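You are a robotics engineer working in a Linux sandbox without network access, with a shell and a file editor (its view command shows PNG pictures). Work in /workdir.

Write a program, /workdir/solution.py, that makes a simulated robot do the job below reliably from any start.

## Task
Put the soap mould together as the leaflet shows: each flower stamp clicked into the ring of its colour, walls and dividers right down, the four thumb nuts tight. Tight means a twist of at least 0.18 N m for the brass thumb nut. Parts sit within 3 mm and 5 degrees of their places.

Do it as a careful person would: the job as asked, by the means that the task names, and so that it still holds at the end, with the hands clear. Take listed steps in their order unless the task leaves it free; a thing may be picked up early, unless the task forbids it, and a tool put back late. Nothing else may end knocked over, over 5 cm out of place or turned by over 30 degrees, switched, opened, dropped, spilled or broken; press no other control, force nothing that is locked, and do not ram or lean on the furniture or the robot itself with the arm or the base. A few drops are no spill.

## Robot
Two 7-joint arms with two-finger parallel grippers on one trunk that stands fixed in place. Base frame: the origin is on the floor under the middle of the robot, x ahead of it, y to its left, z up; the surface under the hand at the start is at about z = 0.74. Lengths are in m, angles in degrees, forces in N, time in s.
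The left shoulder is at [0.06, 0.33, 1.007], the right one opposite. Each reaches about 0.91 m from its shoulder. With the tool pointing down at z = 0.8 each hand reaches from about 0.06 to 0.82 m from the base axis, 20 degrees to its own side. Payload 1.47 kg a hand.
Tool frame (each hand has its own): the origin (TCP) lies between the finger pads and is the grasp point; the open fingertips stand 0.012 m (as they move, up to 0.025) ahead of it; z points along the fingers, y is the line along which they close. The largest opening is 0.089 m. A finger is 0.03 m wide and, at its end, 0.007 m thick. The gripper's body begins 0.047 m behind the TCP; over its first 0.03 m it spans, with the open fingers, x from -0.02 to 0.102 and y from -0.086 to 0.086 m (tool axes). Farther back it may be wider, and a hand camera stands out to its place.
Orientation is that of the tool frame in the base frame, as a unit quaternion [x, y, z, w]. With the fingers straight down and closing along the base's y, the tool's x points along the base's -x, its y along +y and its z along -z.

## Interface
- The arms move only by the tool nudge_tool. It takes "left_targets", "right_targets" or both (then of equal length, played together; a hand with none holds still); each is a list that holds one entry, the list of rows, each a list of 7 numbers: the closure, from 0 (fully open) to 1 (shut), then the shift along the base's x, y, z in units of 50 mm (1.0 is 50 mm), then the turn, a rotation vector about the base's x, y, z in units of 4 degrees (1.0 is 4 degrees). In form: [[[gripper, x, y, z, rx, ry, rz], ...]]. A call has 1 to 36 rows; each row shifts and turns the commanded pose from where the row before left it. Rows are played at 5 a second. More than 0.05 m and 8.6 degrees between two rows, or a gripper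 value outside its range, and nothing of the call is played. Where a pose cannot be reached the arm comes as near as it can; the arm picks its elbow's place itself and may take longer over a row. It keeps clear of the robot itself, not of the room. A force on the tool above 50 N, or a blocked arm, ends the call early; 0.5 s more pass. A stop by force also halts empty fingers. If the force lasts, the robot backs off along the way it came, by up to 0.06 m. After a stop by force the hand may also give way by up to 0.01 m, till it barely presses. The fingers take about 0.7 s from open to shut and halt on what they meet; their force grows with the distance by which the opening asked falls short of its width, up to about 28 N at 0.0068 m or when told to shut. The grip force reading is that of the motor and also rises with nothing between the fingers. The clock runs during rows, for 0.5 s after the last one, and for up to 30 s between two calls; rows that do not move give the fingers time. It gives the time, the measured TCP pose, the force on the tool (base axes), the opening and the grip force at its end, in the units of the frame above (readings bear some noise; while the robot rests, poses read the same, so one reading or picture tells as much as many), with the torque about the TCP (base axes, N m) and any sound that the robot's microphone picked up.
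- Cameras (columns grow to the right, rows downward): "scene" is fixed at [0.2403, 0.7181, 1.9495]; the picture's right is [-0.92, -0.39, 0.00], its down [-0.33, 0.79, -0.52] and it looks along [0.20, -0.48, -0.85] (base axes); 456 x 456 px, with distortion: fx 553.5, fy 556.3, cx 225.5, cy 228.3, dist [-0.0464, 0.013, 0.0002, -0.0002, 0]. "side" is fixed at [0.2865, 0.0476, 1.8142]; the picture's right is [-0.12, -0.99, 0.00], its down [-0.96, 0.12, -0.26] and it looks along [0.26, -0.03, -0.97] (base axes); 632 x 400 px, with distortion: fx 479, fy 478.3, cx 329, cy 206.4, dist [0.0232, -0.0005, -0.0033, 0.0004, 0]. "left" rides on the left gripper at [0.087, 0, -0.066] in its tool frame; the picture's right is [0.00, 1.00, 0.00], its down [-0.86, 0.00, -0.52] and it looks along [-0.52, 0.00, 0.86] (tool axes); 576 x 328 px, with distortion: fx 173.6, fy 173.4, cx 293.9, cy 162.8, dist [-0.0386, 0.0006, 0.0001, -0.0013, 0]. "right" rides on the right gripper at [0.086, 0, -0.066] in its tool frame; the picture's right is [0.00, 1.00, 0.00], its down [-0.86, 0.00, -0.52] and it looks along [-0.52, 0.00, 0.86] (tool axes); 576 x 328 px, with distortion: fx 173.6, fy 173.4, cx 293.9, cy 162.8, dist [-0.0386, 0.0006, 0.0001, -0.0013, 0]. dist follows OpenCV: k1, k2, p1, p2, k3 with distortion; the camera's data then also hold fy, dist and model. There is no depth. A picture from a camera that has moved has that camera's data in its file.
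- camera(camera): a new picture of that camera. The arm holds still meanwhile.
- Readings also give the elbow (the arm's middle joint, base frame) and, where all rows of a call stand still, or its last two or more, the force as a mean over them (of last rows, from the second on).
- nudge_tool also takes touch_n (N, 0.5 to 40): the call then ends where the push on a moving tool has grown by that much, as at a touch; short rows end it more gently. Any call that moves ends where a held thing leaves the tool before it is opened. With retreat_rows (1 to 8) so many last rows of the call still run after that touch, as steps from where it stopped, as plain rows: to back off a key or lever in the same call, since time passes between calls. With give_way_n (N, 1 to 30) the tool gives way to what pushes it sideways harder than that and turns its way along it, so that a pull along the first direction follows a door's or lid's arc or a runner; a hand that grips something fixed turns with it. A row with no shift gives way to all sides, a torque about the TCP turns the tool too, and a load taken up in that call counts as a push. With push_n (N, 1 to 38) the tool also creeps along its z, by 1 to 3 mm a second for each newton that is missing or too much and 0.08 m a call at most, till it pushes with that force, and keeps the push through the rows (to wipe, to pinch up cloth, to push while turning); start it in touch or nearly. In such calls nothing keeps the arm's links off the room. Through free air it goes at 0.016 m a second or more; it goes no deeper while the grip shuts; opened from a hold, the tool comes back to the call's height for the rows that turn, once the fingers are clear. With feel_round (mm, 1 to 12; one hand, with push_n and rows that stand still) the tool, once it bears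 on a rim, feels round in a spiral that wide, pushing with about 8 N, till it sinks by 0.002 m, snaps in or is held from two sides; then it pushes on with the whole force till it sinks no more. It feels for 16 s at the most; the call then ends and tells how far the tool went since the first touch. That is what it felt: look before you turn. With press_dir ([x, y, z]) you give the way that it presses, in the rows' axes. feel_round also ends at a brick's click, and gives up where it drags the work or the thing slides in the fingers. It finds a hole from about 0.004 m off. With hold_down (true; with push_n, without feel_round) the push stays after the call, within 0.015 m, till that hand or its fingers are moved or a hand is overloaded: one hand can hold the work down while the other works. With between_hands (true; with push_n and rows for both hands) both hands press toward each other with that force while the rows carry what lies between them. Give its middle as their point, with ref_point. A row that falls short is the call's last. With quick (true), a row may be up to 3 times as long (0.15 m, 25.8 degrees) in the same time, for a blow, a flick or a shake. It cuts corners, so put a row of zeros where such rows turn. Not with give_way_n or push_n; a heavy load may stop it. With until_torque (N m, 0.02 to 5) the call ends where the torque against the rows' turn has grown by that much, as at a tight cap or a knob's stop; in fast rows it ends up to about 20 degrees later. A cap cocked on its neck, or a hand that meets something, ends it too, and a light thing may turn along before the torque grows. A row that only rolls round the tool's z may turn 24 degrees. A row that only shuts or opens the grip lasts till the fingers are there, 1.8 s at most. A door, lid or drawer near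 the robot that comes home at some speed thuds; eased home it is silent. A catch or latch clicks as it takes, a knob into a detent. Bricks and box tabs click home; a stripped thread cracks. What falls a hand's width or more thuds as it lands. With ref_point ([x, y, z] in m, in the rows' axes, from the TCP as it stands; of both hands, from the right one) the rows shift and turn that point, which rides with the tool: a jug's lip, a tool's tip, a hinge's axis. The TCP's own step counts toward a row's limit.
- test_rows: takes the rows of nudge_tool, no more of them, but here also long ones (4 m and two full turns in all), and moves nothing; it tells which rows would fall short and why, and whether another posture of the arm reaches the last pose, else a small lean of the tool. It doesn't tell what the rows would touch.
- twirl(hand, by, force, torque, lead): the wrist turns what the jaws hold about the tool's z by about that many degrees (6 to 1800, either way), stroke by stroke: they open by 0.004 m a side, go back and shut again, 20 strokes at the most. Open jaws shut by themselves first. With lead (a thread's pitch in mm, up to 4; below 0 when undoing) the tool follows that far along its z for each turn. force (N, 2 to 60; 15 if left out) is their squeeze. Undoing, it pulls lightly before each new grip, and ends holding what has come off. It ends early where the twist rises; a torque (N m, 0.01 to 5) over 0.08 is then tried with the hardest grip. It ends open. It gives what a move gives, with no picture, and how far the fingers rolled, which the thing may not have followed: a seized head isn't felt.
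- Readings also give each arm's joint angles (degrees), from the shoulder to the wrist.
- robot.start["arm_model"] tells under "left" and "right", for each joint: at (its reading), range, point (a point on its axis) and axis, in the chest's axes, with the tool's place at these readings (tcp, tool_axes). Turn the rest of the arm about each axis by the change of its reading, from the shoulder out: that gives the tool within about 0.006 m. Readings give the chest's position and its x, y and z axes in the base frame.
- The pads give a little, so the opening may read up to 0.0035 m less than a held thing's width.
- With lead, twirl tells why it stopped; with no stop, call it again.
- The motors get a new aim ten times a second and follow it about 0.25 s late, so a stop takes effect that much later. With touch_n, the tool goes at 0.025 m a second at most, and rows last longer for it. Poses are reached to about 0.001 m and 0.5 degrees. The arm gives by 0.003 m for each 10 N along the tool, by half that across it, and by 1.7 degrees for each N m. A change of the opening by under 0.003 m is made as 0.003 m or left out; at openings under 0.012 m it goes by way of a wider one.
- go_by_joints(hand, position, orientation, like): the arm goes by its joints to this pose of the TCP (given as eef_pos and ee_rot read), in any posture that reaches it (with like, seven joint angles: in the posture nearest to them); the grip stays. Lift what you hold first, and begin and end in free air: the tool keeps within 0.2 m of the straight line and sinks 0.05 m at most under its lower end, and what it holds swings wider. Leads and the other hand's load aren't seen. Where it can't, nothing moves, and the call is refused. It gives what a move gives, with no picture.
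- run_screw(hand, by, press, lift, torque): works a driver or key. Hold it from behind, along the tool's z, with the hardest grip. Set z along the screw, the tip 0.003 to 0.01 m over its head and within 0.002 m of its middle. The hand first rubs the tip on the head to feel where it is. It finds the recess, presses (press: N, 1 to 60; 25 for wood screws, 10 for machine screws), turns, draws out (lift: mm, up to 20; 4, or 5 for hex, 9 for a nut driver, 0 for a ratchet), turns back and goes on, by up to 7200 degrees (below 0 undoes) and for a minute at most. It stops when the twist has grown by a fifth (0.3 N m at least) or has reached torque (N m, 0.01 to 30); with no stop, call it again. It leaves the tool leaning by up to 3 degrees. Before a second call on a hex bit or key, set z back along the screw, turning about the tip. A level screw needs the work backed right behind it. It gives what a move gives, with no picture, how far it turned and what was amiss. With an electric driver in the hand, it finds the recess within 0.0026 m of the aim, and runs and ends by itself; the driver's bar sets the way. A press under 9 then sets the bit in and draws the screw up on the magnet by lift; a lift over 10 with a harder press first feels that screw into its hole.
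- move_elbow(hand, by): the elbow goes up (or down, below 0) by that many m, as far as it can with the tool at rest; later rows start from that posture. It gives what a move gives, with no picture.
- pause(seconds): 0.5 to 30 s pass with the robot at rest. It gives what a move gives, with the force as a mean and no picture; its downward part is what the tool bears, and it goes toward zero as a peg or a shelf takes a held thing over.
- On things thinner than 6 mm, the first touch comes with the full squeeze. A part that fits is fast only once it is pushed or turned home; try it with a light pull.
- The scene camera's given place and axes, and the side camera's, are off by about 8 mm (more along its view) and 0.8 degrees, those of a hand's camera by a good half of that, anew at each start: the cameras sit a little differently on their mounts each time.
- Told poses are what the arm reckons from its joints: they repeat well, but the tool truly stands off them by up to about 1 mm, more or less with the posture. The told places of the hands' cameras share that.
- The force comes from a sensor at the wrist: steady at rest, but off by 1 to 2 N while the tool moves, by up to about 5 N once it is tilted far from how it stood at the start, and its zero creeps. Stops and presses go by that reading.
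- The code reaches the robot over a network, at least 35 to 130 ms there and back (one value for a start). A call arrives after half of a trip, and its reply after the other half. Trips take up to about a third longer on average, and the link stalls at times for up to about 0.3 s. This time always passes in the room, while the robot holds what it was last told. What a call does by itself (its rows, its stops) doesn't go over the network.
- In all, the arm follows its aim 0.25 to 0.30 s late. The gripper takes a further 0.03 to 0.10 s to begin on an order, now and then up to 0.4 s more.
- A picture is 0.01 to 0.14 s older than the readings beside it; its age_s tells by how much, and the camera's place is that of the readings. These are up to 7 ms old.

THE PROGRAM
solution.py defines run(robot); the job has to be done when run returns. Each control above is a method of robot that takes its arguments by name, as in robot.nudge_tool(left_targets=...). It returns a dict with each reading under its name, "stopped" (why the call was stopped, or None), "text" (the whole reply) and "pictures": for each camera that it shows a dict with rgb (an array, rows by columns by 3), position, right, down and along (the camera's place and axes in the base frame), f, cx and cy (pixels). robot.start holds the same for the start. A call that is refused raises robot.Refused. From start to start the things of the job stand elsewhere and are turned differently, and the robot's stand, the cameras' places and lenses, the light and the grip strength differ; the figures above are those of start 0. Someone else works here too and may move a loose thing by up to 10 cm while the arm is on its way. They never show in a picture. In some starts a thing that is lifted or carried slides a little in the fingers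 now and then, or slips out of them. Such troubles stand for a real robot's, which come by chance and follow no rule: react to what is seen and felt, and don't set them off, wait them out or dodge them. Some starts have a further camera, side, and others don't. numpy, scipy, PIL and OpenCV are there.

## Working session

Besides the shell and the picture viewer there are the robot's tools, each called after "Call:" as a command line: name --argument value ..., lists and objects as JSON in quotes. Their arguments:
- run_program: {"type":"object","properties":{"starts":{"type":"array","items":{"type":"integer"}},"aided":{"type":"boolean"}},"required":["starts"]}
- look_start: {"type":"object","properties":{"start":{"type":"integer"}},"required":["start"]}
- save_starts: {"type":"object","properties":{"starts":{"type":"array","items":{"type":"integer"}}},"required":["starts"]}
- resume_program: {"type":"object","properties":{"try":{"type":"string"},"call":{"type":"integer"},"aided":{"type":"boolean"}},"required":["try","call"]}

Start 0 reads:
t: 0.0
left_eef_pos: [0.4714, 0.2504, 0.999]
left_ee_rot: [0.0, 1.0, 0.0, -0.001]
left_wrist_force: [0.0, 0.0, 0.0]
left_moment: [0.0, 0.0, 0.0]
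left_opening: 0.0887
left_finger_force: 0.0
left_joint angles: [93.1, -37.1, -66.6, 121.0, -34.4, 78.3, -140.4]
left_elbow: [0.1169, 0.4868, 1.2531]
right_eef_pos: [0.4644, -0.2182, 1.023]
right_ee_rot: [-0.002, 1.0, -0.004, 0.0]
right_wrist_force: [0.0, 0.0, 0.0]
right_moment: [0.0, 0.0, 0.0]
right_opening: 0.0887
right_finger_force: 0.0
right_joint angles: [94.5, -32.9, -63.7, 117.9, -30.0, 79.9, -139.3]
right_elbow: [0.118, -0.465, 1.2659]
chest position: [-0.0001, 0.0001, 1.0072]
chest axes: [[1.0, -0.0002, 0.0], [0.0002, 1.0, 0.0], [0.0, 0.0, 1.0]]
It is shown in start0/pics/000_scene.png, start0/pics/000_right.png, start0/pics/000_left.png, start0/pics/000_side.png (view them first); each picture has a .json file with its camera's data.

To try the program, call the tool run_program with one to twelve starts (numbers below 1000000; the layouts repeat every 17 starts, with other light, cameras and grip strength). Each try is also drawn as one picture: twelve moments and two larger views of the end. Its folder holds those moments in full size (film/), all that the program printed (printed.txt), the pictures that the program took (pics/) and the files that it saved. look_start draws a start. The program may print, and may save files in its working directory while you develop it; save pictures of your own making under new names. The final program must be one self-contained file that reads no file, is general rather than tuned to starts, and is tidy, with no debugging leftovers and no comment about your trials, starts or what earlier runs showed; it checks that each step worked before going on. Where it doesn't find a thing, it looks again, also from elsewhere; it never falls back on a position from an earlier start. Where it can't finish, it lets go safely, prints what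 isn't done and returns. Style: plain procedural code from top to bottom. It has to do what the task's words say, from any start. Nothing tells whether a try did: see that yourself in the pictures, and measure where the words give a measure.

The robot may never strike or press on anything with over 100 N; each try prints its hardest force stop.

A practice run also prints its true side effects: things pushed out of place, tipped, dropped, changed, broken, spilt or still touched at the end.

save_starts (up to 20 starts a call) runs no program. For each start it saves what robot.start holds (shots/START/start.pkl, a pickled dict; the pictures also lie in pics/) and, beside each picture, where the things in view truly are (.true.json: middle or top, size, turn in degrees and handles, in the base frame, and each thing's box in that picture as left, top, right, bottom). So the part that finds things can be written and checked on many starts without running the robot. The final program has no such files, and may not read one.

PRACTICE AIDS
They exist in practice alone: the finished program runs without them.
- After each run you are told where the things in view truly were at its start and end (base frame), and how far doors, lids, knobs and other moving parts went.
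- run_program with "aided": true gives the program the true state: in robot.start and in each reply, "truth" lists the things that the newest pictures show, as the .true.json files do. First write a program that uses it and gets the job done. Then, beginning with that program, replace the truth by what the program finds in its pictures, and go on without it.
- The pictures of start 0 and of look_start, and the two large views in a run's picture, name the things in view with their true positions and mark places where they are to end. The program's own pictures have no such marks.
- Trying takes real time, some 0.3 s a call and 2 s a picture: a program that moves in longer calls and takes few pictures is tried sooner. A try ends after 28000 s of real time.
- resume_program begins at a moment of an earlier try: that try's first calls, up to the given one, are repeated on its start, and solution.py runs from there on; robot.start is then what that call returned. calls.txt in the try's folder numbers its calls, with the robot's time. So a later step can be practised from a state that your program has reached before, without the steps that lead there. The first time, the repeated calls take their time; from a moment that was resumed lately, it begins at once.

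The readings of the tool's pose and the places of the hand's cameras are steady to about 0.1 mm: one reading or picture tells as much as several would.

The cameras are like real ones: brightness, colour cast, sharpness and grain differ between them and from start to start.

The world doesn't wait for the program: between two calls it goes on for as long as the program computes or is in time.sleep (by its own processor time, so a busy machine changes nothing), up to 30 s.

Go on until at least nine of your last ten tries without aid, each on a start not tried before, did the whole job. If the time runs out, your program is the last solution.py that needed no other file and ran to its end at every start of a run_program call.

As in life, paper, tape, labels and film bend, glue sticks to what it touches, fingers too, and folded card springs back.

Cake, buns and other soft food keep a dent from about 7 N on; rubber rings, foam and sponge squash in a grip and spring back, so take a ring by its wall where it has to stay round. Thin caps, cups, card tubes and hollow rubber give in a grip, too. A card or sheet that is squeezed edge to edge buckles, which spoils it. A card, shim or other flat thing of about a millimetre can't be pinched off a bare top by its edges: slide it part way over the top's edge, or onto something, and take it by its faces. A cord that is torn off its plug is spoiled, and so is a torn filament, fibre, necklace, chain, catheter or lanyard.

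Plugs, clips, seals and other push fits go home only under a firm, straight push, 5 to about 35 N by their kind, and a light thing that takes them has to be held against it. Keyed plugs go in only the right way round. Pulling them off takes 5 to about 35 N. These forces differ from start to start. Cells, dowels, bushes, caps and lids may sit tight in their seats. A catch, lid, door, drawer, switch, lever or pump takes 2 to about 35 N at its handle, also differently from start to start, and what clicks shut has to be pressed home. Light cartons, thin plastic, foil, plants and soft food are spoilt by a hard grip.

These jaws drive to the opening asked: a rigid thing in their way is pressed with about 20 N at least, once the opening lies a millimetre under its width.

```bash
cd /workdir && ls -laR . | head -50 && for f in start0/pics/*.json; do echo $f; cat $f; echo; done; nproc; free -g; python3 -c "import cv2, numpy, scipy; print(cv2.__version__, numpy.__version__, scipy.__version__)"
```

```text
.:
total 16
drwxr-xr-x  4 agent agent 4096 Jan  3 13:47 .
drwxr-xr-x 22 root  root  4096 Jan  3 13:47 ..
drwxr-xr-x  2 agent agent 4096 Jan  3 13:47 pics
drwxr-xr-x  3 agent agent 4096 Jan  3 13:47 start0

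./pics:
total 8
drwxr-xr-x 2 agent agent 4096 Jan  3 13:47 .
drwxr-xr-x 4 agent agent 4096 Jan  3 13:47 ..

./start0:
total 12
drwxr-xr-x 3 agent agent 4096 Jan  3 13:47 .
drwxr-xr-x 4 agent agent 4096 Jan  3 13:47 ..
drwxr-xr-x 2 agent agent 4096 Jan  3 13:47 pics

./start0/pics:
total 1192
drwxr-xr-x 2 agent agent   4096 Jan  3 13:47 .
drwxr-xr-x 3 agent agent   4096 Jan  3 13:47 ..
-rw-r--r-- 1 agent agent    269 Jan  1  1970 000_left.json
-rw-r--r-- 1 agent agent 257859 Jan  1  1970 000_left.png
-rw-r--r-- 1 agent agent    276 Jan  1  1970 000_right.json
-rw-r--r-- 1 agent agent 290184 Jan  1  1970 000_right.png
-rw-r--r-- 1 agent agent    274 Jan  1  1970 000_scene.json
-rw-r--r-- 1 agent agent 316528 Jan  1  1970 000_scene.png
-rw-r--r-- 1 agent agent    278 Jan  1  1970 000_side.json
-rw-r--r-- 1 agent agent 324658 Jan  1  1970 000_side.png
start0/pics/000_left.json
{"position": [0.3862, 0.2499, 1.065], "right": [0.0017, 1.0, 0.0], "down": [0.856, -0.0014, 0.5169], "along": [0.5169, -0.0008, -0.856], "f": 173.6, "cx": 293.9, "cy": 162.8, "fy": 173.4, "dist": [-0.0386, 0.0006, 0.0001, -0.0013, 0], "model": "radial", "age_s": 0.048}
start0/pics/000_right.json
{"position": [0.3785, -0.2191, 1.0892], "right": [-0.0023, 1.0, -0.0068], "down": [0.8555, 0.0055, 0.5177], "along": [0.5178, -0.0046, -0.8555], "f": 173.6, "cx": 293.9, "cy": 162.8, "fy": 173.4, "dist": [-0.0386, 0.0006, 0.0001, -0.0013, 0], "model": "radial", "age_s": 0.05}
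start0/pics/000_scene.json
{"position": [0.2403, 0.7181, 1.9495], "right": [-0.9221, -0.387, 0.0], "down": [-0.33, 0.7862, -0.5225], "along": [0.2022, -0.4817, -0.8527], "f": 553.5, "cx": 225.5, "cy": 228.3, "fy": 556.3, "dist": [-0.0464, 0.013, 0.0002, -0.0002, 0], "model": "radial", "age_s": 0.023}
start0/pics/000_side.json
{"position": [0.2865, 0.0476, 1.8142], "right": [-0.1208, -0.9927, 0.0], "down": [-0.9581, 0.1166, -0.2616], "along": [0.2597, -0.0316, -0.9652], "f": 479.0, "cx": 329.0, "cy": 206.4, "fy": 478.3, "dist": [0.0232, -0.0005, -0.0033, 0.0004, 0], "model": "radial", "age_s": 0.025}
2
               total        used        free      shared  buff/cache   available
Mem:               3           0           3           0           0           3
Swap:              0           0           0
4.12.0 2.3.5 1.16.1
```

View /workdir/start0/pics/000_scene.png

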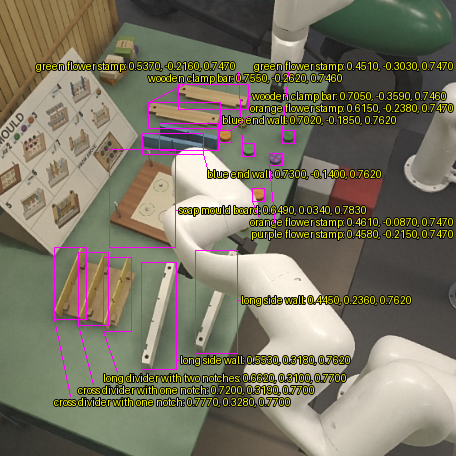

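View /workdir/start0/pics/000_side.png

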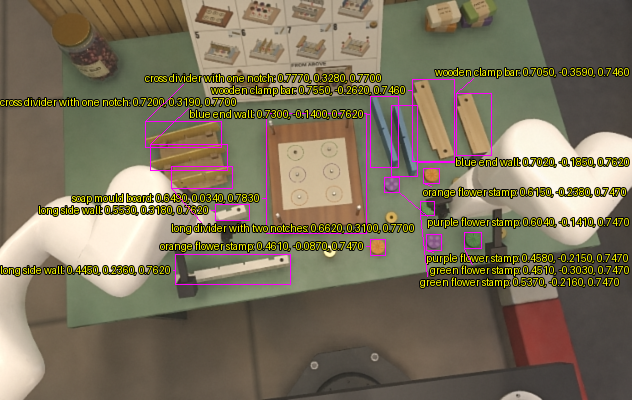

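View /workdir/start0/pics/000_left.png

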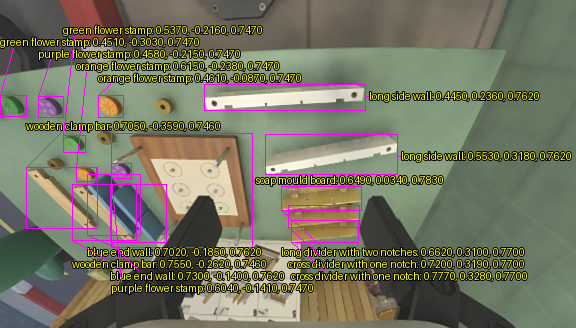

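View /workdir/start0/pics/000_right.png

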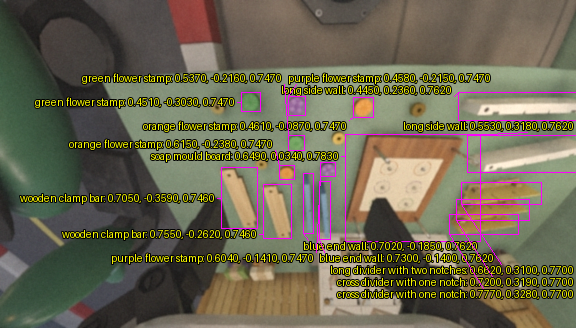

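Call:
save_starts --starts '[0,1,2,3,4,5,6,7,8,9,10,11,12,13,14,15,16]'

```text
shots/0: start.pkl, pics/000_scene.true.json, pics/000_right.true.json, pics/000_left.true.json, pics/000_side.true.json
shots/1: start.pkl, pics/000_scene.true.json, pics/000_right.true.json, pics/000_left.true.json, pics/000_side.true.json
shots/2: start.pkl, pics/000_scene.true.json, pics/000_right.true.json, pics/000_left.true.json, pics/000_side.true.json
shots/3: start.pkl, pics/000_scene.true.json, pics/000_right.true.json, pics/000_left.true.json, pics/000_side.true.json
shots/4: start.pkl, pics/000_scene.true.json, pics/000_right.true.json, pics/000_left.true.json, pics/000_side.true.json
shots/5: start.pkl, pics/000_scene.true.json, pics/000_right.true.json, pics/000_left.true.json, pics/000_side.true.json
shots/6: start.pkl, pics/000_scene.true.json, pics/000_right.true.json, pics/000_left.true.json, pics/000_side.true.json
shots/7: start.pkl, pics/000_scene.true.json, pics/000_right.true.json, pics/000_left.true.json, pics/000_side.true.json
shots/8: start.pkl, pics/000_scene.true.json, pics/000_right.true.json, pics/000_left.true.json, pics/000_side.true.json
shots/9: start.pkl, pics/000_scene.true.json, pics/000_right.true.json, pics/000_left.true.json, pics/000_side.true.json
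shots/10: start.pkl, pics/000_scene.true.json, pics/000_right.true.json, pics/000_left.true.json, pics/000_side.true.json
shots/11: start.pkl, pics/000_scene.true.json, pics/000_right.true.json, pics/000_left.true.json, pics/000_side.true.json
shots/12: start.pkl, pics/000_scene.true.json, pics/000_right.true.json, pics/000_left.true.json, pics/000_side.true.json
shots/13: start.pkl, pics/000_scene.true.json, pics/000_right.true.json, pics/000_left.true.json, pics/000_side.true.json
shots/14: start.pkl, pics/000_scene.true.json, pics/000_right.true.json, pics/000_left.true.json, pics/000_side.true.json
shots/15: start.pkl, pics/000_scene.true.json, pics/000_right.true.json, pics/000_left.true.json, pics/000_side.true.json
shots/16: start.pkl, pics/000_scene.true.json, pics/000_right.true.json, pics/000_left.true.json, pics/000_side.true.json
```

Call:
look_start --start 1

```text
t: 0.0
left_eef_pos: [0.4043, 0.2258, 1.0364]
left_ee_rot: [0.0, 1.0, 0.0, 0.0]
left_wrist_force: [0.0, 0.0, 0.0]
left_moment: [0.0, 0.0, 0.0]
left_opening: 0.0889
left_finger_force: 0.0
left_joint angles: [69.9, -33.2, -41.5, 127.2, -21.7, 79.7, -142.6]
left_elbow: [0.049, 0.4619, 1.274]
right_eef_pos: [0.4679, -0.169, 1.0397]
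right_ee_rot: [-0.001, 1.0, -0.002, 0.002]
right_wrist_force: [0.0, 0.0, 0.0]
right_moment: [0.0, 0.0, 0.0]
right_opening: 0.0889
right_finger_force: 0.0
right_joint angles: [99.4, -24.3, -65.6, 112.7, -22.7, 78.7, -139.6]
right_elbow: [0.1239, -0.4219, 1.283]
chest position: [0.0001, 0.0001, 1.007]
chest axes: [[1.0, 0.0001, 0.0], [-0.0001, 1.0, 0.0], [0.0, 0.0, 1.0]]
pictures: runs/002_start1/pics/000_scene.png, runs/002_start1/pics/000_right.png, runs/002_start1/pics/000_left.png, runs/002_start1/pics/000_side.png
```

```bash
cd /workdir && cat shots/0/pics/000_side.true.json; echo; cat shots/0/pics/000_right.true.json; echo; python3 -c "
import pickle
d=pickle.load(open('shots/0/start.pkl','rb'))
for k,v in d.items():
    if k=='pictures':
        for c,p in v.items(): print(c,{a:(b if a!='rgb' else b.shape) for a,b in p.items()})
    else: print(k,v)
"; ls shots/0 shots/0/pics
```

```text
{"time_s": 0.0, "things": [{"name": "soap mould board", "centre": [0.649, 0.034, 0.783], "size": [0.26, 0.21, 0.086], "yaw": -1.0, "tilt": 0, "foot_top_z": [0.74, 0.826], "box": [266, 113, 366, 233]}, {"name": "long side wall", "centre": [0.445, 0.236, 0.762], "size": [0.244, 0.018, 0.045], "yaw": -87.0, "tilt": 0, "foot_top_z": [0.74, 0.785], "box": [175, 254, 290, 284]}, {"name": "blue end wall", "centre": [0.702, -0.185, 0.762], "size": [0.166, 0.012, 0.045], "yaw": 5.0, "tilt": 0, "foot_top_z": [0.74, 0.785], "box": [391, 105, 417, 176]}, {"name": "wooden clamp bar", "centre": [0.755, -0.262, 0.746], "size": [0.044, 0.205, 0.012], "yaw": -82.0, "tilt": 0, "foot_top_z": [0.74, 0.752], "box": [412, 79, 454, 161]}, {"name": "long side wall", "centre": [0.553, 0.318, 0.762], "size": [0.244, 0.018, 0.045], "yaw": -78.0, "tilt": 0, "foot_top_z": [0.74, 0.785], "box": [215, 204, 249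, 220]}, {"name": "blue end wall", "centre": [0.73, -0.14, 0.762], "size": [0.166, 0.012, 0.045], "yaw": 9.0, "tilt": 0, "foot_top_z": [0.74, 0.785], "box": [370, 96, 398, 167]}, {"name": "wooden clamp bar", "centre": [0.705, -0.359, 0.746], "size": [0.044, 0.205, 0.012], "yaw": -83.0, "tilt": 0, "foot_top_z": [0.74, 0.752], "box": [456, 93, 491, 155]}, {"name": "long divider with two notches", "centre": [0.662, 0.31, 0.77], "size": [0.171, 0.003, 0.045], "yaw": -81.0, "tilt": 0, "foot_top_z": [0.748, 0.793], "box": [171, 166, 232, 188]}, {"name": "cross divider with one notch", "centre": [0.72, 0.319, 0.77], "size": [0.166, 0.003, 0.045], "yaw": -81.0, "tilt": 0, "foot_top_z": [0.748, 0.793], "box": [150, 144, 227, 170]}, {"name": "cross divider with one notch", "centre": [0.777, 0.328, 0.77], "size": [0.166, 0.003, 0.045], "yaw": -81.0, "tilt": 0, "foot_top_z": [0.748, 0.793], "box": [145, 121, 221, 147]}, {"name": "orange flower stamp", "centre": [0.461, -0.087, 0.747], "size": [0.034, 0.034, 0.014], "yaw": 115.0, "tilt": 0, "foot_top_z": [0.74, 0.753], "box": [370, 239, 385, 255]}, {"name": "orange flower stamp", "centre": [0.615, -0.238, 0.747], "size": [0.034, 0.034, 0.014], "yaw": -93.0, "tilt": 0, "foot_top_z": [0.74, 0.753], "box": [423, 168, 439, 183]}, {"name": "purple flower stamp", "centre": [0.458, -0.215, 0.747], "size": [0.034, 0.034, 0.014], "yaw": -57.0, "tilt": 0, "foot_top_z": [0.74, 0.753], "box": [426, 234, 441, 250]}, {"name": "purple flower stamp", "centre": [0.604, -0.141, 0.747], "size": [0.034, 0.034, 0.014], "yaw": -11.0, "tilt": 0, "foot_top_z": [0.74, 0.753], "box": [384, 177, 399, 192]}, {"name": "green flower stamp", "centre": [0.451, -0.303, 0.747], "size": [0.034, 0.034, 0.014], "yaw": -80.0, "tilt": 0, "foot_top_z": [0.74, 0.753], "box":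 [464, 232, 481, 248]}, {"name": "green flower stamp", "centre": [0.537, -0.216, 0.747], "size": [0.034, 0.034, 0.014], "yaw": -100.0, "tilt": 0, "foot_top_z": [0.74, 0.753], "box": [420, 201, 434, 215]}]}
{"time_s": 0.0, "things": [{"name": "soap mould board", "centre": [0.649, 0.034, 0.783], "size": [0.26, 0.21, 0.086], "yaw": -1.0, "tilt": 0, "foot_top_z": [0.74, 0.826], "box": [345, 134, 480, 241]}, {"name": "long side wall", "centre": [0.445, 0.236, 0.762], "size": [0.244, 0.018, 0.045], "yaw": -87.0, "tilt": 0, "foot_top_z": [0.74, 0.785], "box": [458, 92, 592, 120]}, {"name": "blue end wall", "centre": [0.702, -0.185, 0.762], "size": [0.166, 0.012, 0.045], "yaw": 5.0, "tilt": 0, "foot_top_z": [0.74, 0.785], "box": [303, 173, 313, 233]}, {"name": "wooden clamp bar", "centre": [0.755, -0.262, 0.746], "size": [0.044, 0.205, 0.012], "yaw": -82.0, "tilt": 0, "foot_top_z": [0.74, 0.752], "box": [263, 184, 291, 238]}, {"name": "long side wall", "centre": [0.553, 0.318, 0.762], "size": [0.244, 0.018, 0.045], "yaw": -78.0, "tilt": 0, "foot_top_z": [0.74, 0.785], "box": [467, 135, 588, 172]}, {"name": "blue end wall", "centre": [0.73, -0.14, 0.762], "size": [0.166, 0.012, 0.045], "yaw": 9.0, "tilt": 0, "foot_top_z": [0.74, 0.785], "box": [319, 181, 330, 239]}, {"name": "wooden clamp bar", "centre": [0.705, -0.359, 0.746], "size": [0.044, 0.205, 0.012], "yaw": -83.0, "tilt": 0, "foot_top_z": [0.74, 0.752], "box": [221, 167, 257, 228]}, {"name": "long divider with two notches", "centre": [0.662, 0.31, 0.77], "size": [0.171, 0.003, 0.045], "yaw": -81.0, "tilt": 0, "foot_top_z": [0.748, 0.793], "box": [461, 182, 541, 204]}, {"name": "cross divider with one notch", "centre": [0.72, 0.319, 0.77], "size": [0.166, 0.003, 0.045], "yaw": -81.0, "tilt": 0, "foot_top_z": [0.748, 0.793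], "box": [456, 199, 529, 220]}, {"name": "cross divider with one notch", "centre": [0.777, 0.328, 0.77], "size": [0.166, 0.003, 0.045], "yaw": -81.0, "tilt": 0, "foot_top_z": [0.748, 0.793], "box": [449, 214, 518, 234]}, {"name": "orange flower stamp", "centre": [0.461, -0.087, 0.747], "size": [0.034, 0.034, 0.014], "yaw": 115.0, "tilt": 0, "foot_top_z": [0.74, 0.753], "box": [353, 97, 373, 117]}, {"name": "orange flower stamp", "centre": [0.615, -0.238, 0.747], "size": [0.034, 0.034, 0.014], "yaw": -93.0, "tilt": 0, "foot_top_z": [0.74, 0.753], "box": [279, 165, 294, 179]}, {"name": "purple flower stamp", "centre": [0.458, -0.215, 0.747], "size": [0.034, 0.034, 0.014], "yaw": -57.0, "tilt": 0, "foot_top_z": [0.74, 0.753], "box": [288, 96, 305, 115]}, {"name": "purple flower stamp", "centre": [0.604, -0.141, 0.747], "size": [0.034, 0.034, 0.014], "yaw": -11.0, "tilt": 0, "foot_top_z": [0.74, 0.753], "box": [320, 162, 335, 176]}, {"name": "green flower stamp", "centre": [0.451, -0.303, 0.747], "size": [0.034, 0.034, 0.014], "yaw": -80.0, "tilt": 0, "foot_top_z": [0.74, 0.753], "box": [241, 92, 260, 111]}, {"name": "green flower stamp", "centre": [0.537, -0.216, 0.747], "size": [0.034, 0.034, 0.014], "yaw": -100.0, "tilt": 0, "foot_top_z": [0.74, 0.753], "box": [288, 135, 304, 150]}]}
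stopped None
text t: 0.0
left_eef_pos: [0.4714, 0.2504, 0.999]
left_ee_rot: [0.0, 1.0, 0.0, -0.001]
left_wrist_force: [0.0, 0.0, 0.0]
left_moment: [0.0, 0.0, 0.0]
left_opening: 0.0887
left_finger_force: 0.0
left_joint angles: [93.1, -37.1, -66.6, 121.0, -34.4, 78.3, -140.4]
left_elbow: [0.1169, 0.4868, 1.2531]
right_eef_pos: [0.4644, -0.2182, 1.023]
right_ee_rot: [-0.002, 1.0, -0.004, 0.0]
right_wrist_force: [0.0, 0.0, 0.0]
right_moment: [0.0, 0.0, 0.0]
right_opening: 0.0887
right_finger_force: 0.0
right_joint angles: [94.5, -32.9, -63.7, 117.9, -30.0, 79.9, -139.3]
right_elbow: [0.118, -0.465, 1.2659]
chest position: [-0.0001, 0.0001, 1.0072]
chest axes: [[1.0, -0.0002, 0.0], [0.0002, 1.0, 0.0], [0.0, 0.0, 1.0]]
t 0.0
left_eef_pos [0.4714, 0.2504, 0.999]
left_ee_rot [0.0, 1.0, 0.0, -0.001]
left_wrist_force [0.0, 0.0, 0.0]
left_moment [0.0, 0.0, 0.0]
left_opening 0.0887
left_finger_force 0.0
left_joint angles [93.1, -37.1, -66.6, 121.0, -34.4, 78.3, -140.4]
left_elbow [0.1169, 0.4868, 1.2531]
right_eef_pos [0.4644, -0.2182, 1.023]
right_ee_rot [-0.002, 1.0, -0.004, 0.0]
right_wrist_force [0.0, 0.0, 0.0]
right_moment [0.0, 0.0, 0.0]
right_opening 0.0887
right_finger_force 0.0
right_joint angles [94.5, -32.9, -63.7, 117.9, -30.0, 79.9, -139.3]
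right_elbow [0.118, -0.465, 1.2659]
chest position [-0.0001, 0.0001, 1.0072]
chest axes [[1.0, -0.0002, 0.0], [0.0002, 1.0, 0.0], [0.0, 0.0, 1.0]]
scene {'position': array([0.2403, 0.7181, 1.9495]), 'right': array([-0.9221, -0.387 ,  0.    ]), 'down': array([-0.33  ,  0.7862, -0.5225]), 'along': array([ 0.2022, -0.4817, -0.8527]), 'f': 553.5, 'cx': 225.5, 'cy': 228.3, 'fy': 556.3, 'dist': array([-0.0464,  0.013 ,  0.0002, -0.0002,  0.    ]), 'model': 'radial', 'age_s': 0.023, 'rgb': (456, 456, 3)}
right {'position': array([ 0.3785, -0.2191,  1.0892]), 'right': array([-0.0023,  1.    , -0.0068]), 'down': array([0.8555, 0.0055, 0.5177]), 'along': array([ 0.5178, -0.0046, -0.8555]), 'f': 173.6, 'cx': 293.9, 'cy': 162.8, 'fy': 173.4, 'dist': array([-0.0386,  0.0006,  0.0001, -0.0013,  0.    ]), 'model': 'radial', 'age_s': 0.05, 'rgb': (328, 576, 3)}
left {'position': array([0.3862, 0.2499, 1.065 ]), 'right': array([0.0017, 1.    , 0.    ]), 'down': array([ 0.856 , -0.0014,  0.5169]), 'along': array([ 5.169e-01, -8.000e-04, -8.560e-01]), 'f': 173.6, 'cx': 293.9, 'cy': 162.8, 'fy': 173.4, 'dist': array([-0.0386,  0.0006,  0.0001, -0.0013,  0.    ]), 'model': 'radial', 'age_s': 0.048, 'rgb': (328, 576, 3)}
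side {'position': array([0.2865, 0.0476, 1.8142]), 'right': array([-0.1208, -0.9927,  0.    ]), 'down': array([-0.9581,  0.1166, -0.2616]), 'along': array([ 0.2597, -0.0316, -0.9652]), 'f': 479.0, 'cx': 329.0, 'cy': 206.4, 'fy': 478.3, 'dist': array([ 0.0232, -0.0005, -0.0033,  0.0004,  0.    ]), 'model': 'radial', 'age_s': 0.025, 'rgb': (400, 632, 3)}
arm_model {'left': {'at': [93.12, -37.13, -66.58, 120.97, -34.42, 78.25, -140.4], 'range': [[-175.0, 175.0], [-116.0, 118.0], [-175.0, 175.0], [-3.0, 181.0], [-175.0, 175.0], [-95.0, 178.0], [-175.0, 175.0]], 'point': [[0.06, 0.33, 0.0], [0.06, 0.33, 0.0], [0.0696, 0.5066, 0.2336], [0.1168, 0.4874, 0.2462], [0.4131, 0.299, 0.2387], [0.4131, 0.299, 0.2387], [0.4715, 0.2505, 0.1416]], 'axis': [[0.0, 0.0, -1.0], [0.9985, -0.0545, 0.0], [-0.0329, -0.6027, -0.7973], [0.4367, 0.7088, -0.5539], [-0.7539, 0.6243, 0.2045], [0.6377, 0.7703, -0.0007], [0.0012, 0.0, 1.0]], 'slides': [False, False, False, False, False, False, False], 'tcp': [0.4713, 0.2505, -0.0082], 'tool_axes': [[-1.0, 0.0004, 0.0012], [0.0004, 1.0, 0.0], [-0.0012, 0.0, -1.0]]}, 'right': {'at': [94.54, -32.89, -63.72, 117.87, -29.97, 79.87, -139.27], 'range': [[-175.0, 175.0], [-116.0, 118.0], [-175.0, 175.0], [-3.0, 181.0], [-175.0, 175.0], [-95.0, 178.0], [-175.0, 175.0]], 'point': [[0.06, -0.33, 0.0], [0.06, -0.33, 0.0], [0.0726, -0.4886, 0.246], [0.118, -0.4654, 0.2587], [0.4071, -0.2661, 0.2632], [0.4071, -0.2661, 0.2632], [0.4645, -0.217, 0.1659]], 'axis': [[0.0, 0.0, 1.0], [-0.9969, -0.0792, 0.0], [0.043, -0.5413, 0.8398], [-0.501, 0.7155, 0.4869], [0.744, 0.6435, -0.1801], [-0.6549, 0.7557, -0.0052], [0.0002, -0.0067, -1.0]], 'slides': [False, False, False, False, False, False, False], 'tcp': [0.4645, -0.218, 0.0161], 'tool_axes': [[-1.0, -0.0032, -0.0002], [-0.0032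, 1.0, -0.0067], [0.0002, -0.0067, -1.0]]}}
shots/0:
pics
start.pkl

shots/0/pics:
000_left.json
000_left.png
000_left.true.json
000_right.json
000_right.png
000_right.true.json
000_scene.json
000_scene.png
000_scene.true.json
000_side.json
000_side.png
000_side.true.json
```

View /workdir/runs/002_start1/pics/000_scene.png

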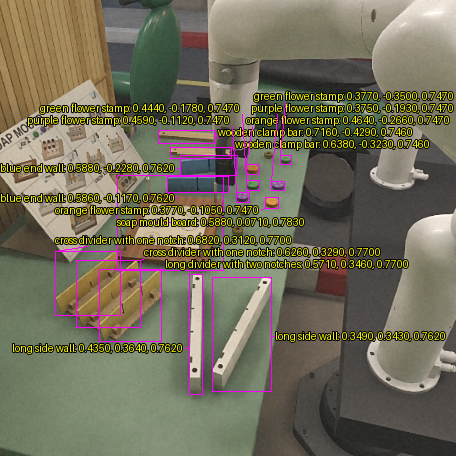

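```bash
cd /workdir && cat > /tmp/lay.py <<'E'
import json,glob,pickle
for s in range(17):
    T={}
    for f in glob.glob(f'shots/{s}/pics/*.true.json'):
        for t in json.load(open(f))['things']:
            T[(t['name'],tuple(t['centre']))]=t
    d=pickle.load(open(f'shots/{s}/start.pkl','rb'))
    print('==',s,list(d['pictures']),d['left_eef_pos'],d['right_eef_pos'],d['chest position'])
    for k in sorted(T):
        t=T[k]; print('   ',t['name'][:22].ljust(22),t['centre'],t['size'],t['yaw'],t['foot_top_z'],{a:b for a,b in t.items() if a not in('name','centre','size','yaw','tilt','foot_top_z','box')} or '')
E
python3 /tmp/lay.py | head -150
```

```text
== 0 ['scene', 'right', 'left', 'side'] [0.4714, 0.2504, 0.999] [0.4644, -0.2182, 1.023] [-0.0001, 0.0001, 1.0072]
    blue end wall          [0.702, -0.185, 0.762] [0.166, 0.012, 0.045] 5.0 [0.74, 0.785] 
    blue end wall          [0.73, -0.14, 0.762] [0.166, 0.012, 0.045] 9.0 [0.74, 0.785] 
    cross divider with one [0.72, 0.319, 0.77] [0.166, 0.003, 0.045] -81.0 [0.748, 0.793] 
    cross divider with one [0.777, 0.328, 0.77] [0.166, 0.003, 0.045] -81.0 [0.748, 0.793] 
    green flower stamp     [0.451, -0.303, 0.747] [0.034, 0.034, 0.014] -80.0 [0.74, 0.753] 
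    green flower stamp     [0.537, -0.216, 0.747] [0.034, 0.034, 0.014] -100.0 [0.74, 0.753] 
    long divider with two  [0.662, 0.31, 0.77] [0.171, 0.003, 0.045] -81.0 [0.748, 0.793] 
    long side wall         [0.445, 0.236, 0.762] [0.244, 0.018, 0.045] -87.0 [0.74, 0.785] 
    long side wall         [0.553, 0.318, 0.762] [0.244, 0.018, 0.045] -78.0 [0.74, 0.785] 
    orange flower stamp    [0.461, -0.087, 0.747] [0.034, 0.034, 0.014] 115.0 [0.74, 0.753] 
    orange flower stamp    [0.615, -0.238, 0.747] [0.034, 0.034, 0.014] -93.0 [0.74, 0.753] 
    purple flower stamp    [0.458, -0.215, 0.747] [0.034, 0.034, 0.014] -57.0 [0.74, 0.753] 
    purple flower stamp    [0.604, -0.141, 0.747] [0.034, 0.034, 0.014] -11.0 [0.74, 0.753] 
    soap mould board       [0.649, 0.034, 0.783] [0.26, 0.21, 0.086] -1.0 [0.74, 0.826] 
    wooden clamp bar       [0.705, -0.359, 0.746] [0.044, 0.205, 0.012] -83.0 [0.74, 0.752] 
    wooden clamp bar       [0.755, -0.262, 0.746] [0.044, 0.205, 0.012] -82.0 [0.74, 0.752] 
== 1 ['scene', 'right', 'left', 'side'] [0.4043, 0.2258, 1.0364] [0.4679, -0.169, 1.0397] [0.0001, 0.0001, 1.007]
    blue end wall          [0.586, -0.117, 0.762] [0.166, 0.012, 0.045] 16.0 [0.74, 0.785] 
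    blue end wall          [0.588, -0.228, 0.762] [0.166, 0.012, 0.045] 26.0 [0.74, 0.785] 
    cross divider with one [0.626, 0.329, 0.77] [0.166, 0.003, 0.045] -107.0 [0.748, 0.793] 
    cross divider with one [0.682, 0.312, 0.77] [0.166, 0.003, 0.045] -107.0 [0.748, 0.793] 
    green flower stamp     [0.377, -0.35, 0.747] [0.034, 0.034, 0.014] 103.0 [0.74, 0.753] 
    green flower stamp     [0.444, -0.178, 0.747] [0.034, 0.034, 0.014] -117.0 [0.74, 0.753] 
    long divider with two  [0.571, 0.346, 0.77] [0.171, 0.003, 0.045] -107.0 [0.748, 0.793] 
    long side wall         [0.349, 0.343, 0.762] [0.244, 0.018, 0.045] -99.0 [0.74, 0.785] 
    long side wall         [0.435, 0.364, 0.762] [0.244, 0.018, 0.045] -73.0 [0.74, 0.785] 
    orange flower stamp    [0.377, -0.105, 0.747] [0.034, 0.034, 0.014] -85.0 [0.74, 0.753] 
    orange flower stamp    [0.464, -0.266, 0.747] [0.034, 0.034, 0.014] -76.0 [0.74, 0.753] 
    purple flower stamp    [0.375, -0.193, 0.747] [0.034, 0.034, 0.014] -100.0 [0.74, 0.753] 
    purple flower stamp    [0.459, -0.112, 0.747] [0.034, 0.034, 0.014] -39.0 [0.74, 0.753] 
    soap mould board       [0.588, 0.071, 0.783] [0.26, 0.21, 0.086] -83.0 [0.74, 0.826] 
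    wooden clamp bar       [0.638, -0.323, 0.746] [0.044, 0.205, 0.012] -81.0 [0.74, 0.752] 
    wooden clamp bar       [0.716, -0.429, 0.746] [0.044, 0.205, 0.012] 95.0 [0.74, 0.752] 
== 2 ['scene', 'right', 'left', 'side'] [0.4105, 0.2137, 1.0331] [0.6076, -0.2749, 0.9842] [-0.0, -0.0001, 1.007]
    blue end wall          [0.586, -0.149, 0.762] [0.166, 0.012, 0.045] 6.0 [0.74, 0.785] 
    blue end wall          [0.603, -0.271, 0.762] [0.166, 0.012, 0.045] 158.0 [0.74, 0.785] 
    cross divider with one [0.621, 0.279, 0.77] [0.166, 0.003, 0.045] -114.0 [0.748, 0.793] 
    cross divider with one [0.674, 0.255, 0.77] [0.166, 0.003, 0.045] -114.0 [0.748, 0.793] 
    green flower stamp     [0.288, -0.312, 0.747] [0.034, 0.034, 0.014] 56.0 [0.74, 0.753] 
    green flower stamp     [0.391, -0.209, 0.747] [0.034, 0.034, 0.014] -106.0 [0.74, 0.753] 
    long divider with two  [0.568, 0.303, 0.77] [0.171, 0.003, 0.045] -114.0 [0.748, 0.793] 
    long side wall         [0.357, 0.264, 0.762] [0.244, 0.018, 0.045] -90.0 [0.74, 0.785] 
    long side wall         [0.407, 0.27, 0.762] [0.244, 0.018, 0.045] -92.0 [0.74, 0.785] 
    orange flower stamp    [0.297, -0.128, 0.747] [0.034, 0.034, 0.014] 150.0 [0.74, 0.753] 
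    orange flower stamp    [0.35, -0.363, 0.747] [0.034, 0.034, 0.014] -66.0 [0.74, 0.753] 
    purple flower stamp    [0.394, -0.138, 0.747] [0.034, 0.034, 0.014] -67.0 [0.74, 0.753] 
    purple flower stamp    [0.482, -0.28, 0.747] [0.034, 0.034, 0.014] -82.0 [0.74, 0.753] 
    soap mould board       [0.608, 0.022, 0.783] [0.26, 0.21, 0.086] -97.0 [0.74, 0.826] 
    wooden clamp bar       [0.513, -0.396, 0.746] [0.044, 0.205, 0.012] -65.0 [0.74, 0.752] 
    wooden clamp bar       [0.601, -0.551, 0.746] [0.044, 0.205, 0.012] -118.0 [0.74, 0.752] 
== 3 ['scene', 'right', 'left', 'side'] [0.4541, 0.0898, 1.0353] [0.4188, -0.1969, 1.0407] [0.0, 0.0001, 1.007]
    blue end wall          [0.655, -0.359, 0.762] [0.166, 0.012, 0.045] 45.0 [0.74, 0.785] 
    blue end wall          [0.701, -0.24, 0.762] [0.166, 0.012, 0.045] 162.0 [0.74, 0.785] 
    cross divider with one [0.733, 0.23, 0.77] [0.166, 0.003, 0.045] -75.0 [0.748, 0.793] 
    cross divider with one [0.79, 0.244, 0.77] [0.166, 0.003, 0.045] -75.0 [0.748, 0.793] 
    green flower stamp     [0.462, -0.385, 0.747] [0.034, 0.034, 0.014] -97.0 [0.74, 0.753] 
    green flower stamp     [0.507, -0.215, 0.747] [0.034, 0.034, 0.014] 3.0 [0.74, 0.753] 
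    long divider with two  [0.677, 0.215, 0.77] [0.171, 0.003, 0.045] -75.0 [0.748, 0.793] 
    long side wall         [0.497, 0.208, 0.762] [0.244, 0.018, 0.045] -101.0 [0.74, 0.785] 
    long side wall         [0.583, 0.265, 0.762] [0.244, 0.018, 0.045] -104.0 [0.74, 0.785] 
    orange flower stamp    [0.494, -0.15, 0.747] [0.034, 0.034, 0.014] -119.0 [0.74, 0.753] 
    orange flower stamp    [0.557, -0.346, 0.747] [0.034, 0.034, 0.014] -112.0 [0.74, 0.753] 
    purple flower stamp    [0.461, -0.323, 0.747] [0.034, 0.034, 0.014] 163.0 [0.74, 0.753] 
    purple flower stamp    [0.578, -0.212, 0.747] [0.034, 0.034, 0.014] -53.0 [0.74, 0.753] 
    soap mould board       [0.692, -0.034, 0.783] [0.26, 0.21, 0.086] 81.0 [0.74, 0.826] 
    wooden clamp bar       [0.581, -0.555, 0.746] [0.044, 0.205, 0.012] -104.0 [0.74, 0.752] 
    wooden clamp bar       [0.671, -0.464, 0.746] [0.044, 0.205, 0.012] -94.0 [0.74, 0.752] 
== 4 ['scene', 'right', 'left', 'side'] [0.3755, 0.2703, 1.0924] [0.4448, -0.1271, 1.0444] [0.0, 0.0, 1.0068]
    blue end wall          [0.539, -0.124, 0.762] [0.166, 0.012, 0.045] 0.0 [0.74, 0.785] 
    blue end wall          [0.582, -0.064, 0.762] [0.166, 0.012, 0.045] 6.0 [0.74, 0.785] 
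    cross divider with one [0.558, 0.423, 0.77] [0.166, 0.003, 0.045] -82.0 [0.748, 0.793] 
    cross divider with one [0.615, 0.431, 0.77] [0.166, 0.003, 0.045] -82.0 [0.748, 0.793] 
    green flower stamp     [0.396, -0.121, 0.747] [0.034, 0.034, 0.014] -96.0 [0.74, 0.753] 
    green flower stamp     [0.411, -0.243, 0.747] [0.034, 0.034, 0.014] -21.0 [0.74, 0.753] 
    long divider with two  [0.5, 0.415, 0.77] [0.171, 0.003, 0.045] -82.0 [0.748, 0.793] 
    long side wall         [0.317, 0.367, 0.762] [0.244, 0.018, 0.045] -84.0 [0.74, 0.785] 
    long side wall         [0.386, 0.415, 0.762] [0.244, 0.018, 0.045] 101.0 [0.74, 0.785] 
    orange flower stamp    [0.356, -0.068, 0.747] [0.034, 0.034, 0.014] 82.0 [0.74, 0.753] 
    orange flower stamp    [0.409, -0.186, 0.747] [0.034, 0.034, 0.014] -90.0 [0.74, 0.753] 
    purple flower stamp    [0.33, -0.138, 0.747] [0.034, 0.034, 0.014] -87.0 [0.74, 0.753] 
    purple flower stamp    [0.366, 0.01, 0.747] [0.034, 0.034, 0.014] 162.0 [0.74, 0.753] 
    soap mould board       [0.541, 0.115, 0.783] [0.26, 0.21, 0.086] -82.0 [0.74, 0.826] 
    wooden clamp bar       [0.565, -0.195, 0.746] [0.044, 0.205, 0.012] -94.0 [0.74, 0.752] 
    wooden clamp bar       [0.595, -0.306, 0.746] [0.044, 0.205, 0.012] 79.0 [0.74, 0.752] 
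== 5 ['scene', 'right', 'left', 'side'] [0.4428, 0.3696, 1.0929] [0.5269, -0.0234, 1.0507] [0.0, -0.0001, 1.007]
    blue end wall          [0.705, -0.042, 0.762] [0.166, 0.012, 0.045] 6.0 [0.74, 0.785] 
    blue end wall          [0.72, 0.009, 0.762] [0.166, 0.012, 0.045] -7.0 [0.74, 0.785] 
    cross divider with one [0.656, 0.463, 0.77] [0.166, 0.003, 0.045] -63.0 [0.748, 0.793] 
    cross divider with one [0.708, 0.489, 0.77] [0.166, 0.003, 0.045] -63.0 [0.748, 0.793] 
    green flower stamp     [0.475, -0.216, 0.747] [0.034, 0.034, 0.014] -30.0 [0.74, 0.753] 
    green flower stamp     [0.593, -0.016, 0.747] [0.034, 0.034, 0.014] -83.0 [0.74, 0.753] 
    long divider with two  [0.605, 0.437, 0.77] [0.171, 0.003, 0.045] -63.0 [0.748, 0.793] 
    long side wall         [0.429, 0.435, 0.762] [0.244, 0.018, 0.045] -81.0 [0.74, 0.785] 
    long side wall         [0.482, 0.526, 0.762] [0.244, 0.018, 0.045] -88.0 [0.74, 0.785] 
    orange flower stamp    [0.469, 0.014, 0.747] [0.034, 0.034, 0.014] -73.0 [0.74, 0.753] 
    orange flower stamp    [0.667, -0.127, 0.747] [0.034, 0.034, 0.014] -114.0 [0.74, 0.753] 
    purple flower stamp    [0.493, -0.059, 0.747] [0.034, 0.034, 0.014] -112.0 [0.74, 0.753] 
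    purple flower stamp    [0.521, 0.07, 0.747] [0.034, 0.034, 0.014] -157.0 [0.74, 0.753] 
    soap mould board       [0.695, 0.2, 0.783] [0.26, 0.21, 0.086] -91.0 [0.74, 0.826] 
    wooden clamp bar       [0.668, -0.321, 0.746] [0.044, 0.205, 0.012] -84.0 [0.74, 0.752] 
    wooden clamp bar       [0.855, -0.117, 0.746] [0.044, 0.205, 0.012] -89.0 [0.74, 0.752] 
== 6 ['scene', 'right', 'left', 'side'] [0.4269, 0.179, 1.0212] [0.453, -0.2114, 1.0508] [-0.0002, -0.0002, 1.0071]
    blue end wall          [0.699, -0.216, 0.762] [0.166, 0.012, 0.045] 3.0 [0.74, 0.785] 
    blue end wall          [0.723, -0.168, 0.762] [0.166, 0.012, 0.045] 9.0 [0.74, 0.785] 
    cross divider with one [0.688, 0.27, 0.77] [0.166, 0.003, 0.045] -100.0 [0.748, 0.793] 
    cross divider with one [0.745, 0.26, 0.77] [0.166, 0.003, 0.045] -100.0 [0.748, 0.793] 
    green flower stamp     [0.522, -0.377, 0.747] [0.034, 0.034, 0.014] -94.0 [0.74, 0.753] 
    green flower stamp     [0.557, -0.285, 0.747] [0.034, 0.034, 0.014] -75.0 [0.74, 0.753] 
    long divider with two  [0.631, 0.281, 0.77] [0.171, 0.003, 0.045] -100.0 [0.748, 0.793] 
    long side wall         [0.45, 0.308, 0.762] [0.244, 0.018, 0.045] -71.0 [0.74, 0.785] 
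    long side wall         [0.53, 0.317, 0.762] [0.244, 0.018, 0.045] -84.0 [0.74, 0.785] 
    orange flower stamp    [0.498, -0.057, 0.747] [0.034, 0.034, 0.014] -120.0 [0.74, 0.753] 
    orange flower stamp    [0.599, -0.363, 0.747] [0.034, 0.034, 0.014] 31.0 [0.74, 0.753] 
    purple flower stamp    [0.499, -0.208, 0.747] [0.034, 0.034, 0.014] -73.0 [0.74, 0.753] 
    purple flower stamp    [0.561, -0.185, 0.747] [0.034, 0.034, 0.014] -49.0 [0.74, 0.753] 
    soap mould board       [0.704, 0.015, 0.783] [0.26, 0.21, 0.086] -88.0 [0.74, 0.826] 
    wooden clamp bar       [0.784, -0.283, 0.746] [0.044, 0.205, 0.012] 99.0 [0.74, 0.752] 
    wooden clamp bar       [0.81, -0.38, 0.746] [0.044, 0.205, 0.012] -95.0 [0.74, 0.752] 
== 7 ['scene', 'right', 'left', 'side'] [0.4127, 0.2093, 1.075] [0.4268, -0.1787, 1.015] [-0.0001, 0.0002, 1.0071]
    blue end wall          [0.73, -0.133, 0.762] [0.166, 0.012, 0.045] 7.0 [0.74, 0.785] 
    blue end wall          [0.807, -0.2, 0.762] [0.166, 0.012, 0.045] 6.0 [0.74, 0.785] 
    cross divider with one [0.719, 0.304, 0.77] [0.166, 0.003, 0.045] -83.0 [0.748, 0.793] 
    cross divider with one [0.776, 0.31, 0.77] [0.166, 0.003, 0.045] -83.0 [0.748, 0.793] 
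    green flower stamp     [0.484, -0.215, 0.747] [0.034, 0.034, 0.014] -113.0 [0.74, 0.753] 
    green flower stamp     [0.557, -0.201, 0.747] [0.034, 0.034, 0.014] -77.0 [0.74, 0.753] 
    long divider with two  [0.661, 0.297, 0.77] [0.171, 0.003, 0.045] -83.0 [0.748, 0.793] 
    long side wall         [0.495, 0.4, 0.762] [0.244, 0.018, 0.045] -98.0 [0.74, 0.785] 
    long side wall         [0.556, 0.31, 0.762] [0.244, 0.018, 0.045] -87.0 [0.74, 0.785] 
    orange flower stamp    [0.515, -0.033, 0.747] [0.034, 0.034, 0.014] -120.0 [0.74, 0.753] 
    orange flower stamp    [0.525, -0.345, 0.747] [0.034, 0.034, 0.014] 53.0 [0.74, 0.753] 
    purple flower stamp    [0.516, -0.099, 0.747] [0.034, 0.034, 0.014] -83.0 [0.74, 0.753] 
    purple flower stamp    [0.597, -0.131, 0.747] [0.034, 0.034, 0.014] -132.0 [0.74, 0.753] 
    soap mould board       [0.709, 0.049, 0.783] [0.26, 0.21, 0.086] -94.0 [0.74, 0.826] 
    wooden clamp bar       [0.699, -0.272, 0.746] [0.044, 0.205, 0.012] -78.0 [0.74, 0.752] 
    wooden clamp bar       [0.715, -0.424, 0.746] [0.044, 0.205, 0.012] -74.0 [0.74, 0.752] 
== 8 ['scene', 'right', 'left', 'side'] [0.4952, 0.2345, 0.9992] [0.4177, -0.1995, 1.0551] [-0.0001, -0.0, 1.0069]
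    blue end wall          [0.721, -0.106, 0.762] [0.166, 0.012, 0.045] -8.0 [0.74, 0.785] 
    blue end wall          [0.789, -0.17, 0.762] [0.166, 0.012, 0.045] 15.0 [0.74, 0.785] 
    cross divider with one [0.703, 0.286, 0.77] [0.166, 0.003, 0.045] -77.0 [0.748, 0.793] 
    cross divider with one [0.759, 0.298, 0.77] [0.166, 0.003, 0.045] -77.0 [0.748, 0.793] 
    green flower stamp     [0.497, -0.342, 0.747] [0.034, 0.034, 0.014] 19.0 [0.74, 0.753] 
    green flower stamp     [0.551, -0.246, 0.747] [0.034, 0.034, 0.014] 119.0 [0.74, 0.753] 
    long divider with two  [0.646, 0.273, 0.77] [0.171, 0.003, 0.045] -77.0 [0.748, 0.793] 
    long side wall         [0.48, 0.306, 0.762] [0.244, 0.018, 0.045] -83.0 [0.74, 0.785] 
    long side wall         [0.541, 0.406, 0.762] [0.244, 0.018, 0.045] 92.0 [0.74, 0.785] 
    orange flower stamp    [0.474, -0.16, 0.747] [0.034, 0.034, 0.014] -11.0 [0.74, 0.753] 
    orange flower stamp    [0.566, -0.371, 0.747] [0.034, 0.034, 0.014] 130.0 [0.74, 0.753] 
    purple flower stamp    [0.479, -0.27, 0.747] [0.034, 0.034, 0.014] -151.0 [0.74, 0.753] 
    purple flower stamp    [0.502, -0.052, 0.747] [0.034, 0.034, 0.014] -121.0 [0.74, 0.753] Traceback (most recent call last):
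  File "/tmp/lay.py", line 10, in <module>
    t=T[k]; print('   ',t['name'][:22].ljust(22),t['centre'],t['size'],t['yaw'],t['foot_top_z'],{a:b for a,b in t.items() if a not in('name','centre','size','yaw','tilt','foot_top_z','box')} or '')
            ~~~~~^^^^^^^^^^^^^^^^^^^^^^^^^^^^^^^^^^^^^^^^^^^^^^^^^^^^^^^^^^^^^^^^^^^^^^^^^^^^^^^^^^^^^^^^^^^^^^^^^^^^^^^^^^^^^^^^^^^^^^^^^^^^^^^^^^^^^^^^^^^^^^^^^^^^^^^^^^^^^^^^^^^^^^^^^^^^^^^^^^^^
BrokenPipeError: [Errno 32] Broken pipe
```

```bash
cd /workdir && mkdir -p dev && cat > /tmp/mont.py <<'E'
import cv2,numpy as np,pickle
for cam,name in (('side','side'),('scene','scene')):
    ims=[]
    for s in range(17):
        d=pickle.load(open(f'shots/{s}/start.pkl','rb'))
        im=d['pictures'][cam]['rgb'][:,:,::-1].copy()
        print(s,cam,im.shape,d['pictures'][cam]['position'],d['pictures'][cam]['f'], d['pictures']['left']['rgb'].shape, d['pictures']['left']['f'])
        im=cv2.resize(im,(632,400) if cam=='side' else (456,456))
        cv2.putText(im,str(s),(5,25),0,1,(0,0,255),2)
        ims.append(im)
    ims.append(ims[0]*0)
    for k in range(2):
        cv2.imwrite(f'dev/m_{name}{k}.png',np.vstack([np.hstack(ims[k*9+i*3:k*9+i*3+3]) for i in range(3)]))
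E
python3 /tmp/mont.py
```

```text
0 side (400, 632, 3) [0.2865 0.0476 1.8142] 479.0 (328, 576, 3) 173.6
1 side (400, 632, 3) [0.2433 0.1687 1.8944] 381.5 (328, 576, 3) 173.6
2 side (400, 632, 3) [0.2319 0.0059 1.871 ] 436.2 (328, 576, 3) 173.6
3 side (400, 632, 3) [ 0.4134 -0.1818  1.8743] 378.9 (328, 576, 3) 173.6
4 side (400, 632, 3) [ 0.2309 -0.0431  1.8552] 368.3 (328, 576, 3) 173.6
5 side (400, 632, 3) [0.8773 0.0623 1.8473] 458.9 (328, 576, 3) 173.6
6 side (400, 632, 3) [ 0.4263 -0.278   1.8478] 368.6 (328, 576, 3) 173.6
7 side (400, 632, 3) [0.933  0.0976 1.821 ] 459.7 (328, 576, 3) 173.6
8 side (400, 632, 3) [ 0.6978 -0.0576  1.8955] 473.8 (328, 576, 3) 173.6
9 side (400, 632, 3) [ 0.0541 -0.1758  2.1794] 544.9 (328, 576, 3) 173.6
10 side (400, 632, 3) [0.0587 0.2283 2.1887] 544.9 (328, 576, 3) 173.6
11 side (400, 632, 3) [ 0.5352 -0.2974  1.8599] 378.0 (328, 576, 3) 173.6
12 side (400, 632, 3) [0.3442 0.1685 1.8491] 412.9 (328, 576, 3) 173.6
13 side (400, 632, 3) [ 0.7891 -0.0161  1.8658] 544.9 (328, 576, 3) 173.6
14 side (400, 632, 3) [0.733  0.0964 1.8724] 379.9 (328, 576, 3) 173.6
15 side (400, 632, 3) [ 0.7527 -0.0371  1.8705] 473.9 (328, 576, 3) 173.6
16 side (400, 632, 3) [ 0.4635 -0.1687  1.8679] 369.5 (328, 576, 3) 173.6
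0 scene (456, 456, 3) [0.2403 0.7181 1.9495] 553.5 (328, 576, 3) 173.6
1 scene (456, 456, 3) [0.2415 0.8699 1.3992] 449.1 (328, 576, 3) 173.6
2 scene (456, 456, 3) [0.7863 0.5241 1.5841] 373.0 (328, 576, 3) 173.6
3 scene (456, 456, 3) [ 0.0906 -1.0359  1.7266] 558.4 (328, 576, 3) 173.6
4 scene (456, 456, 3) [ 0.2091 -0.7039  1.4476] 433.2 (328, 576, 3) 173.6
5 scene (456, 456, 3) [-0.2149  0.943   1.6425] 526.1 (328, 576, 3) 173.6
6 scene (456, 456, 3) [0.7697 0.5683 1.6302] 408.6 (328, 576, 3) 173.6
7 scene (456, 456, 3) [0.3359 1.1044 1.6386] 582.4 (328, 576, 3) 173.6
8 scene (456, 456, 3) [ 0.3466 -0.7771  1.4459] 394.8 (328, 576, 3) 173.6
9 scene (456, 456, 3) [0.8802 0.5915 1.552 ] 389.0 (328, 576, 3) 173.6
10 scene (456, 456, 3) [0.1453 1.0676 1.7586] 582.4 (328, 576, 3) 173.6
11 scene (456, 456, 3) [0.3168 0.6723 1.4923] 401.8 (328, 576, 3) 173.6
12 scene (456, 456, 3) [ 0.2952 -0.735   1.5626] 443.2 (328, 576, 3) 173.6
13 scene (456, 456, 3) [ 0.2605 -0.8544  1.4102] 394.7 (328, 576, 3) 173.6
14 scene (456, 456, 3) [ 0.1477 -1.1687  1.6431] 582.4 (328, 576, 3) 173.6
15 scene (456, 456, 3) [ 0.3364 -0.8943  1.3947] 412.7 (328, 576, 3) 173.6
16 scene (456, 456, 3) [ 0.4512 -0.6765  1.556 ] 404.0 (328, 576, 3) 173.6
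```

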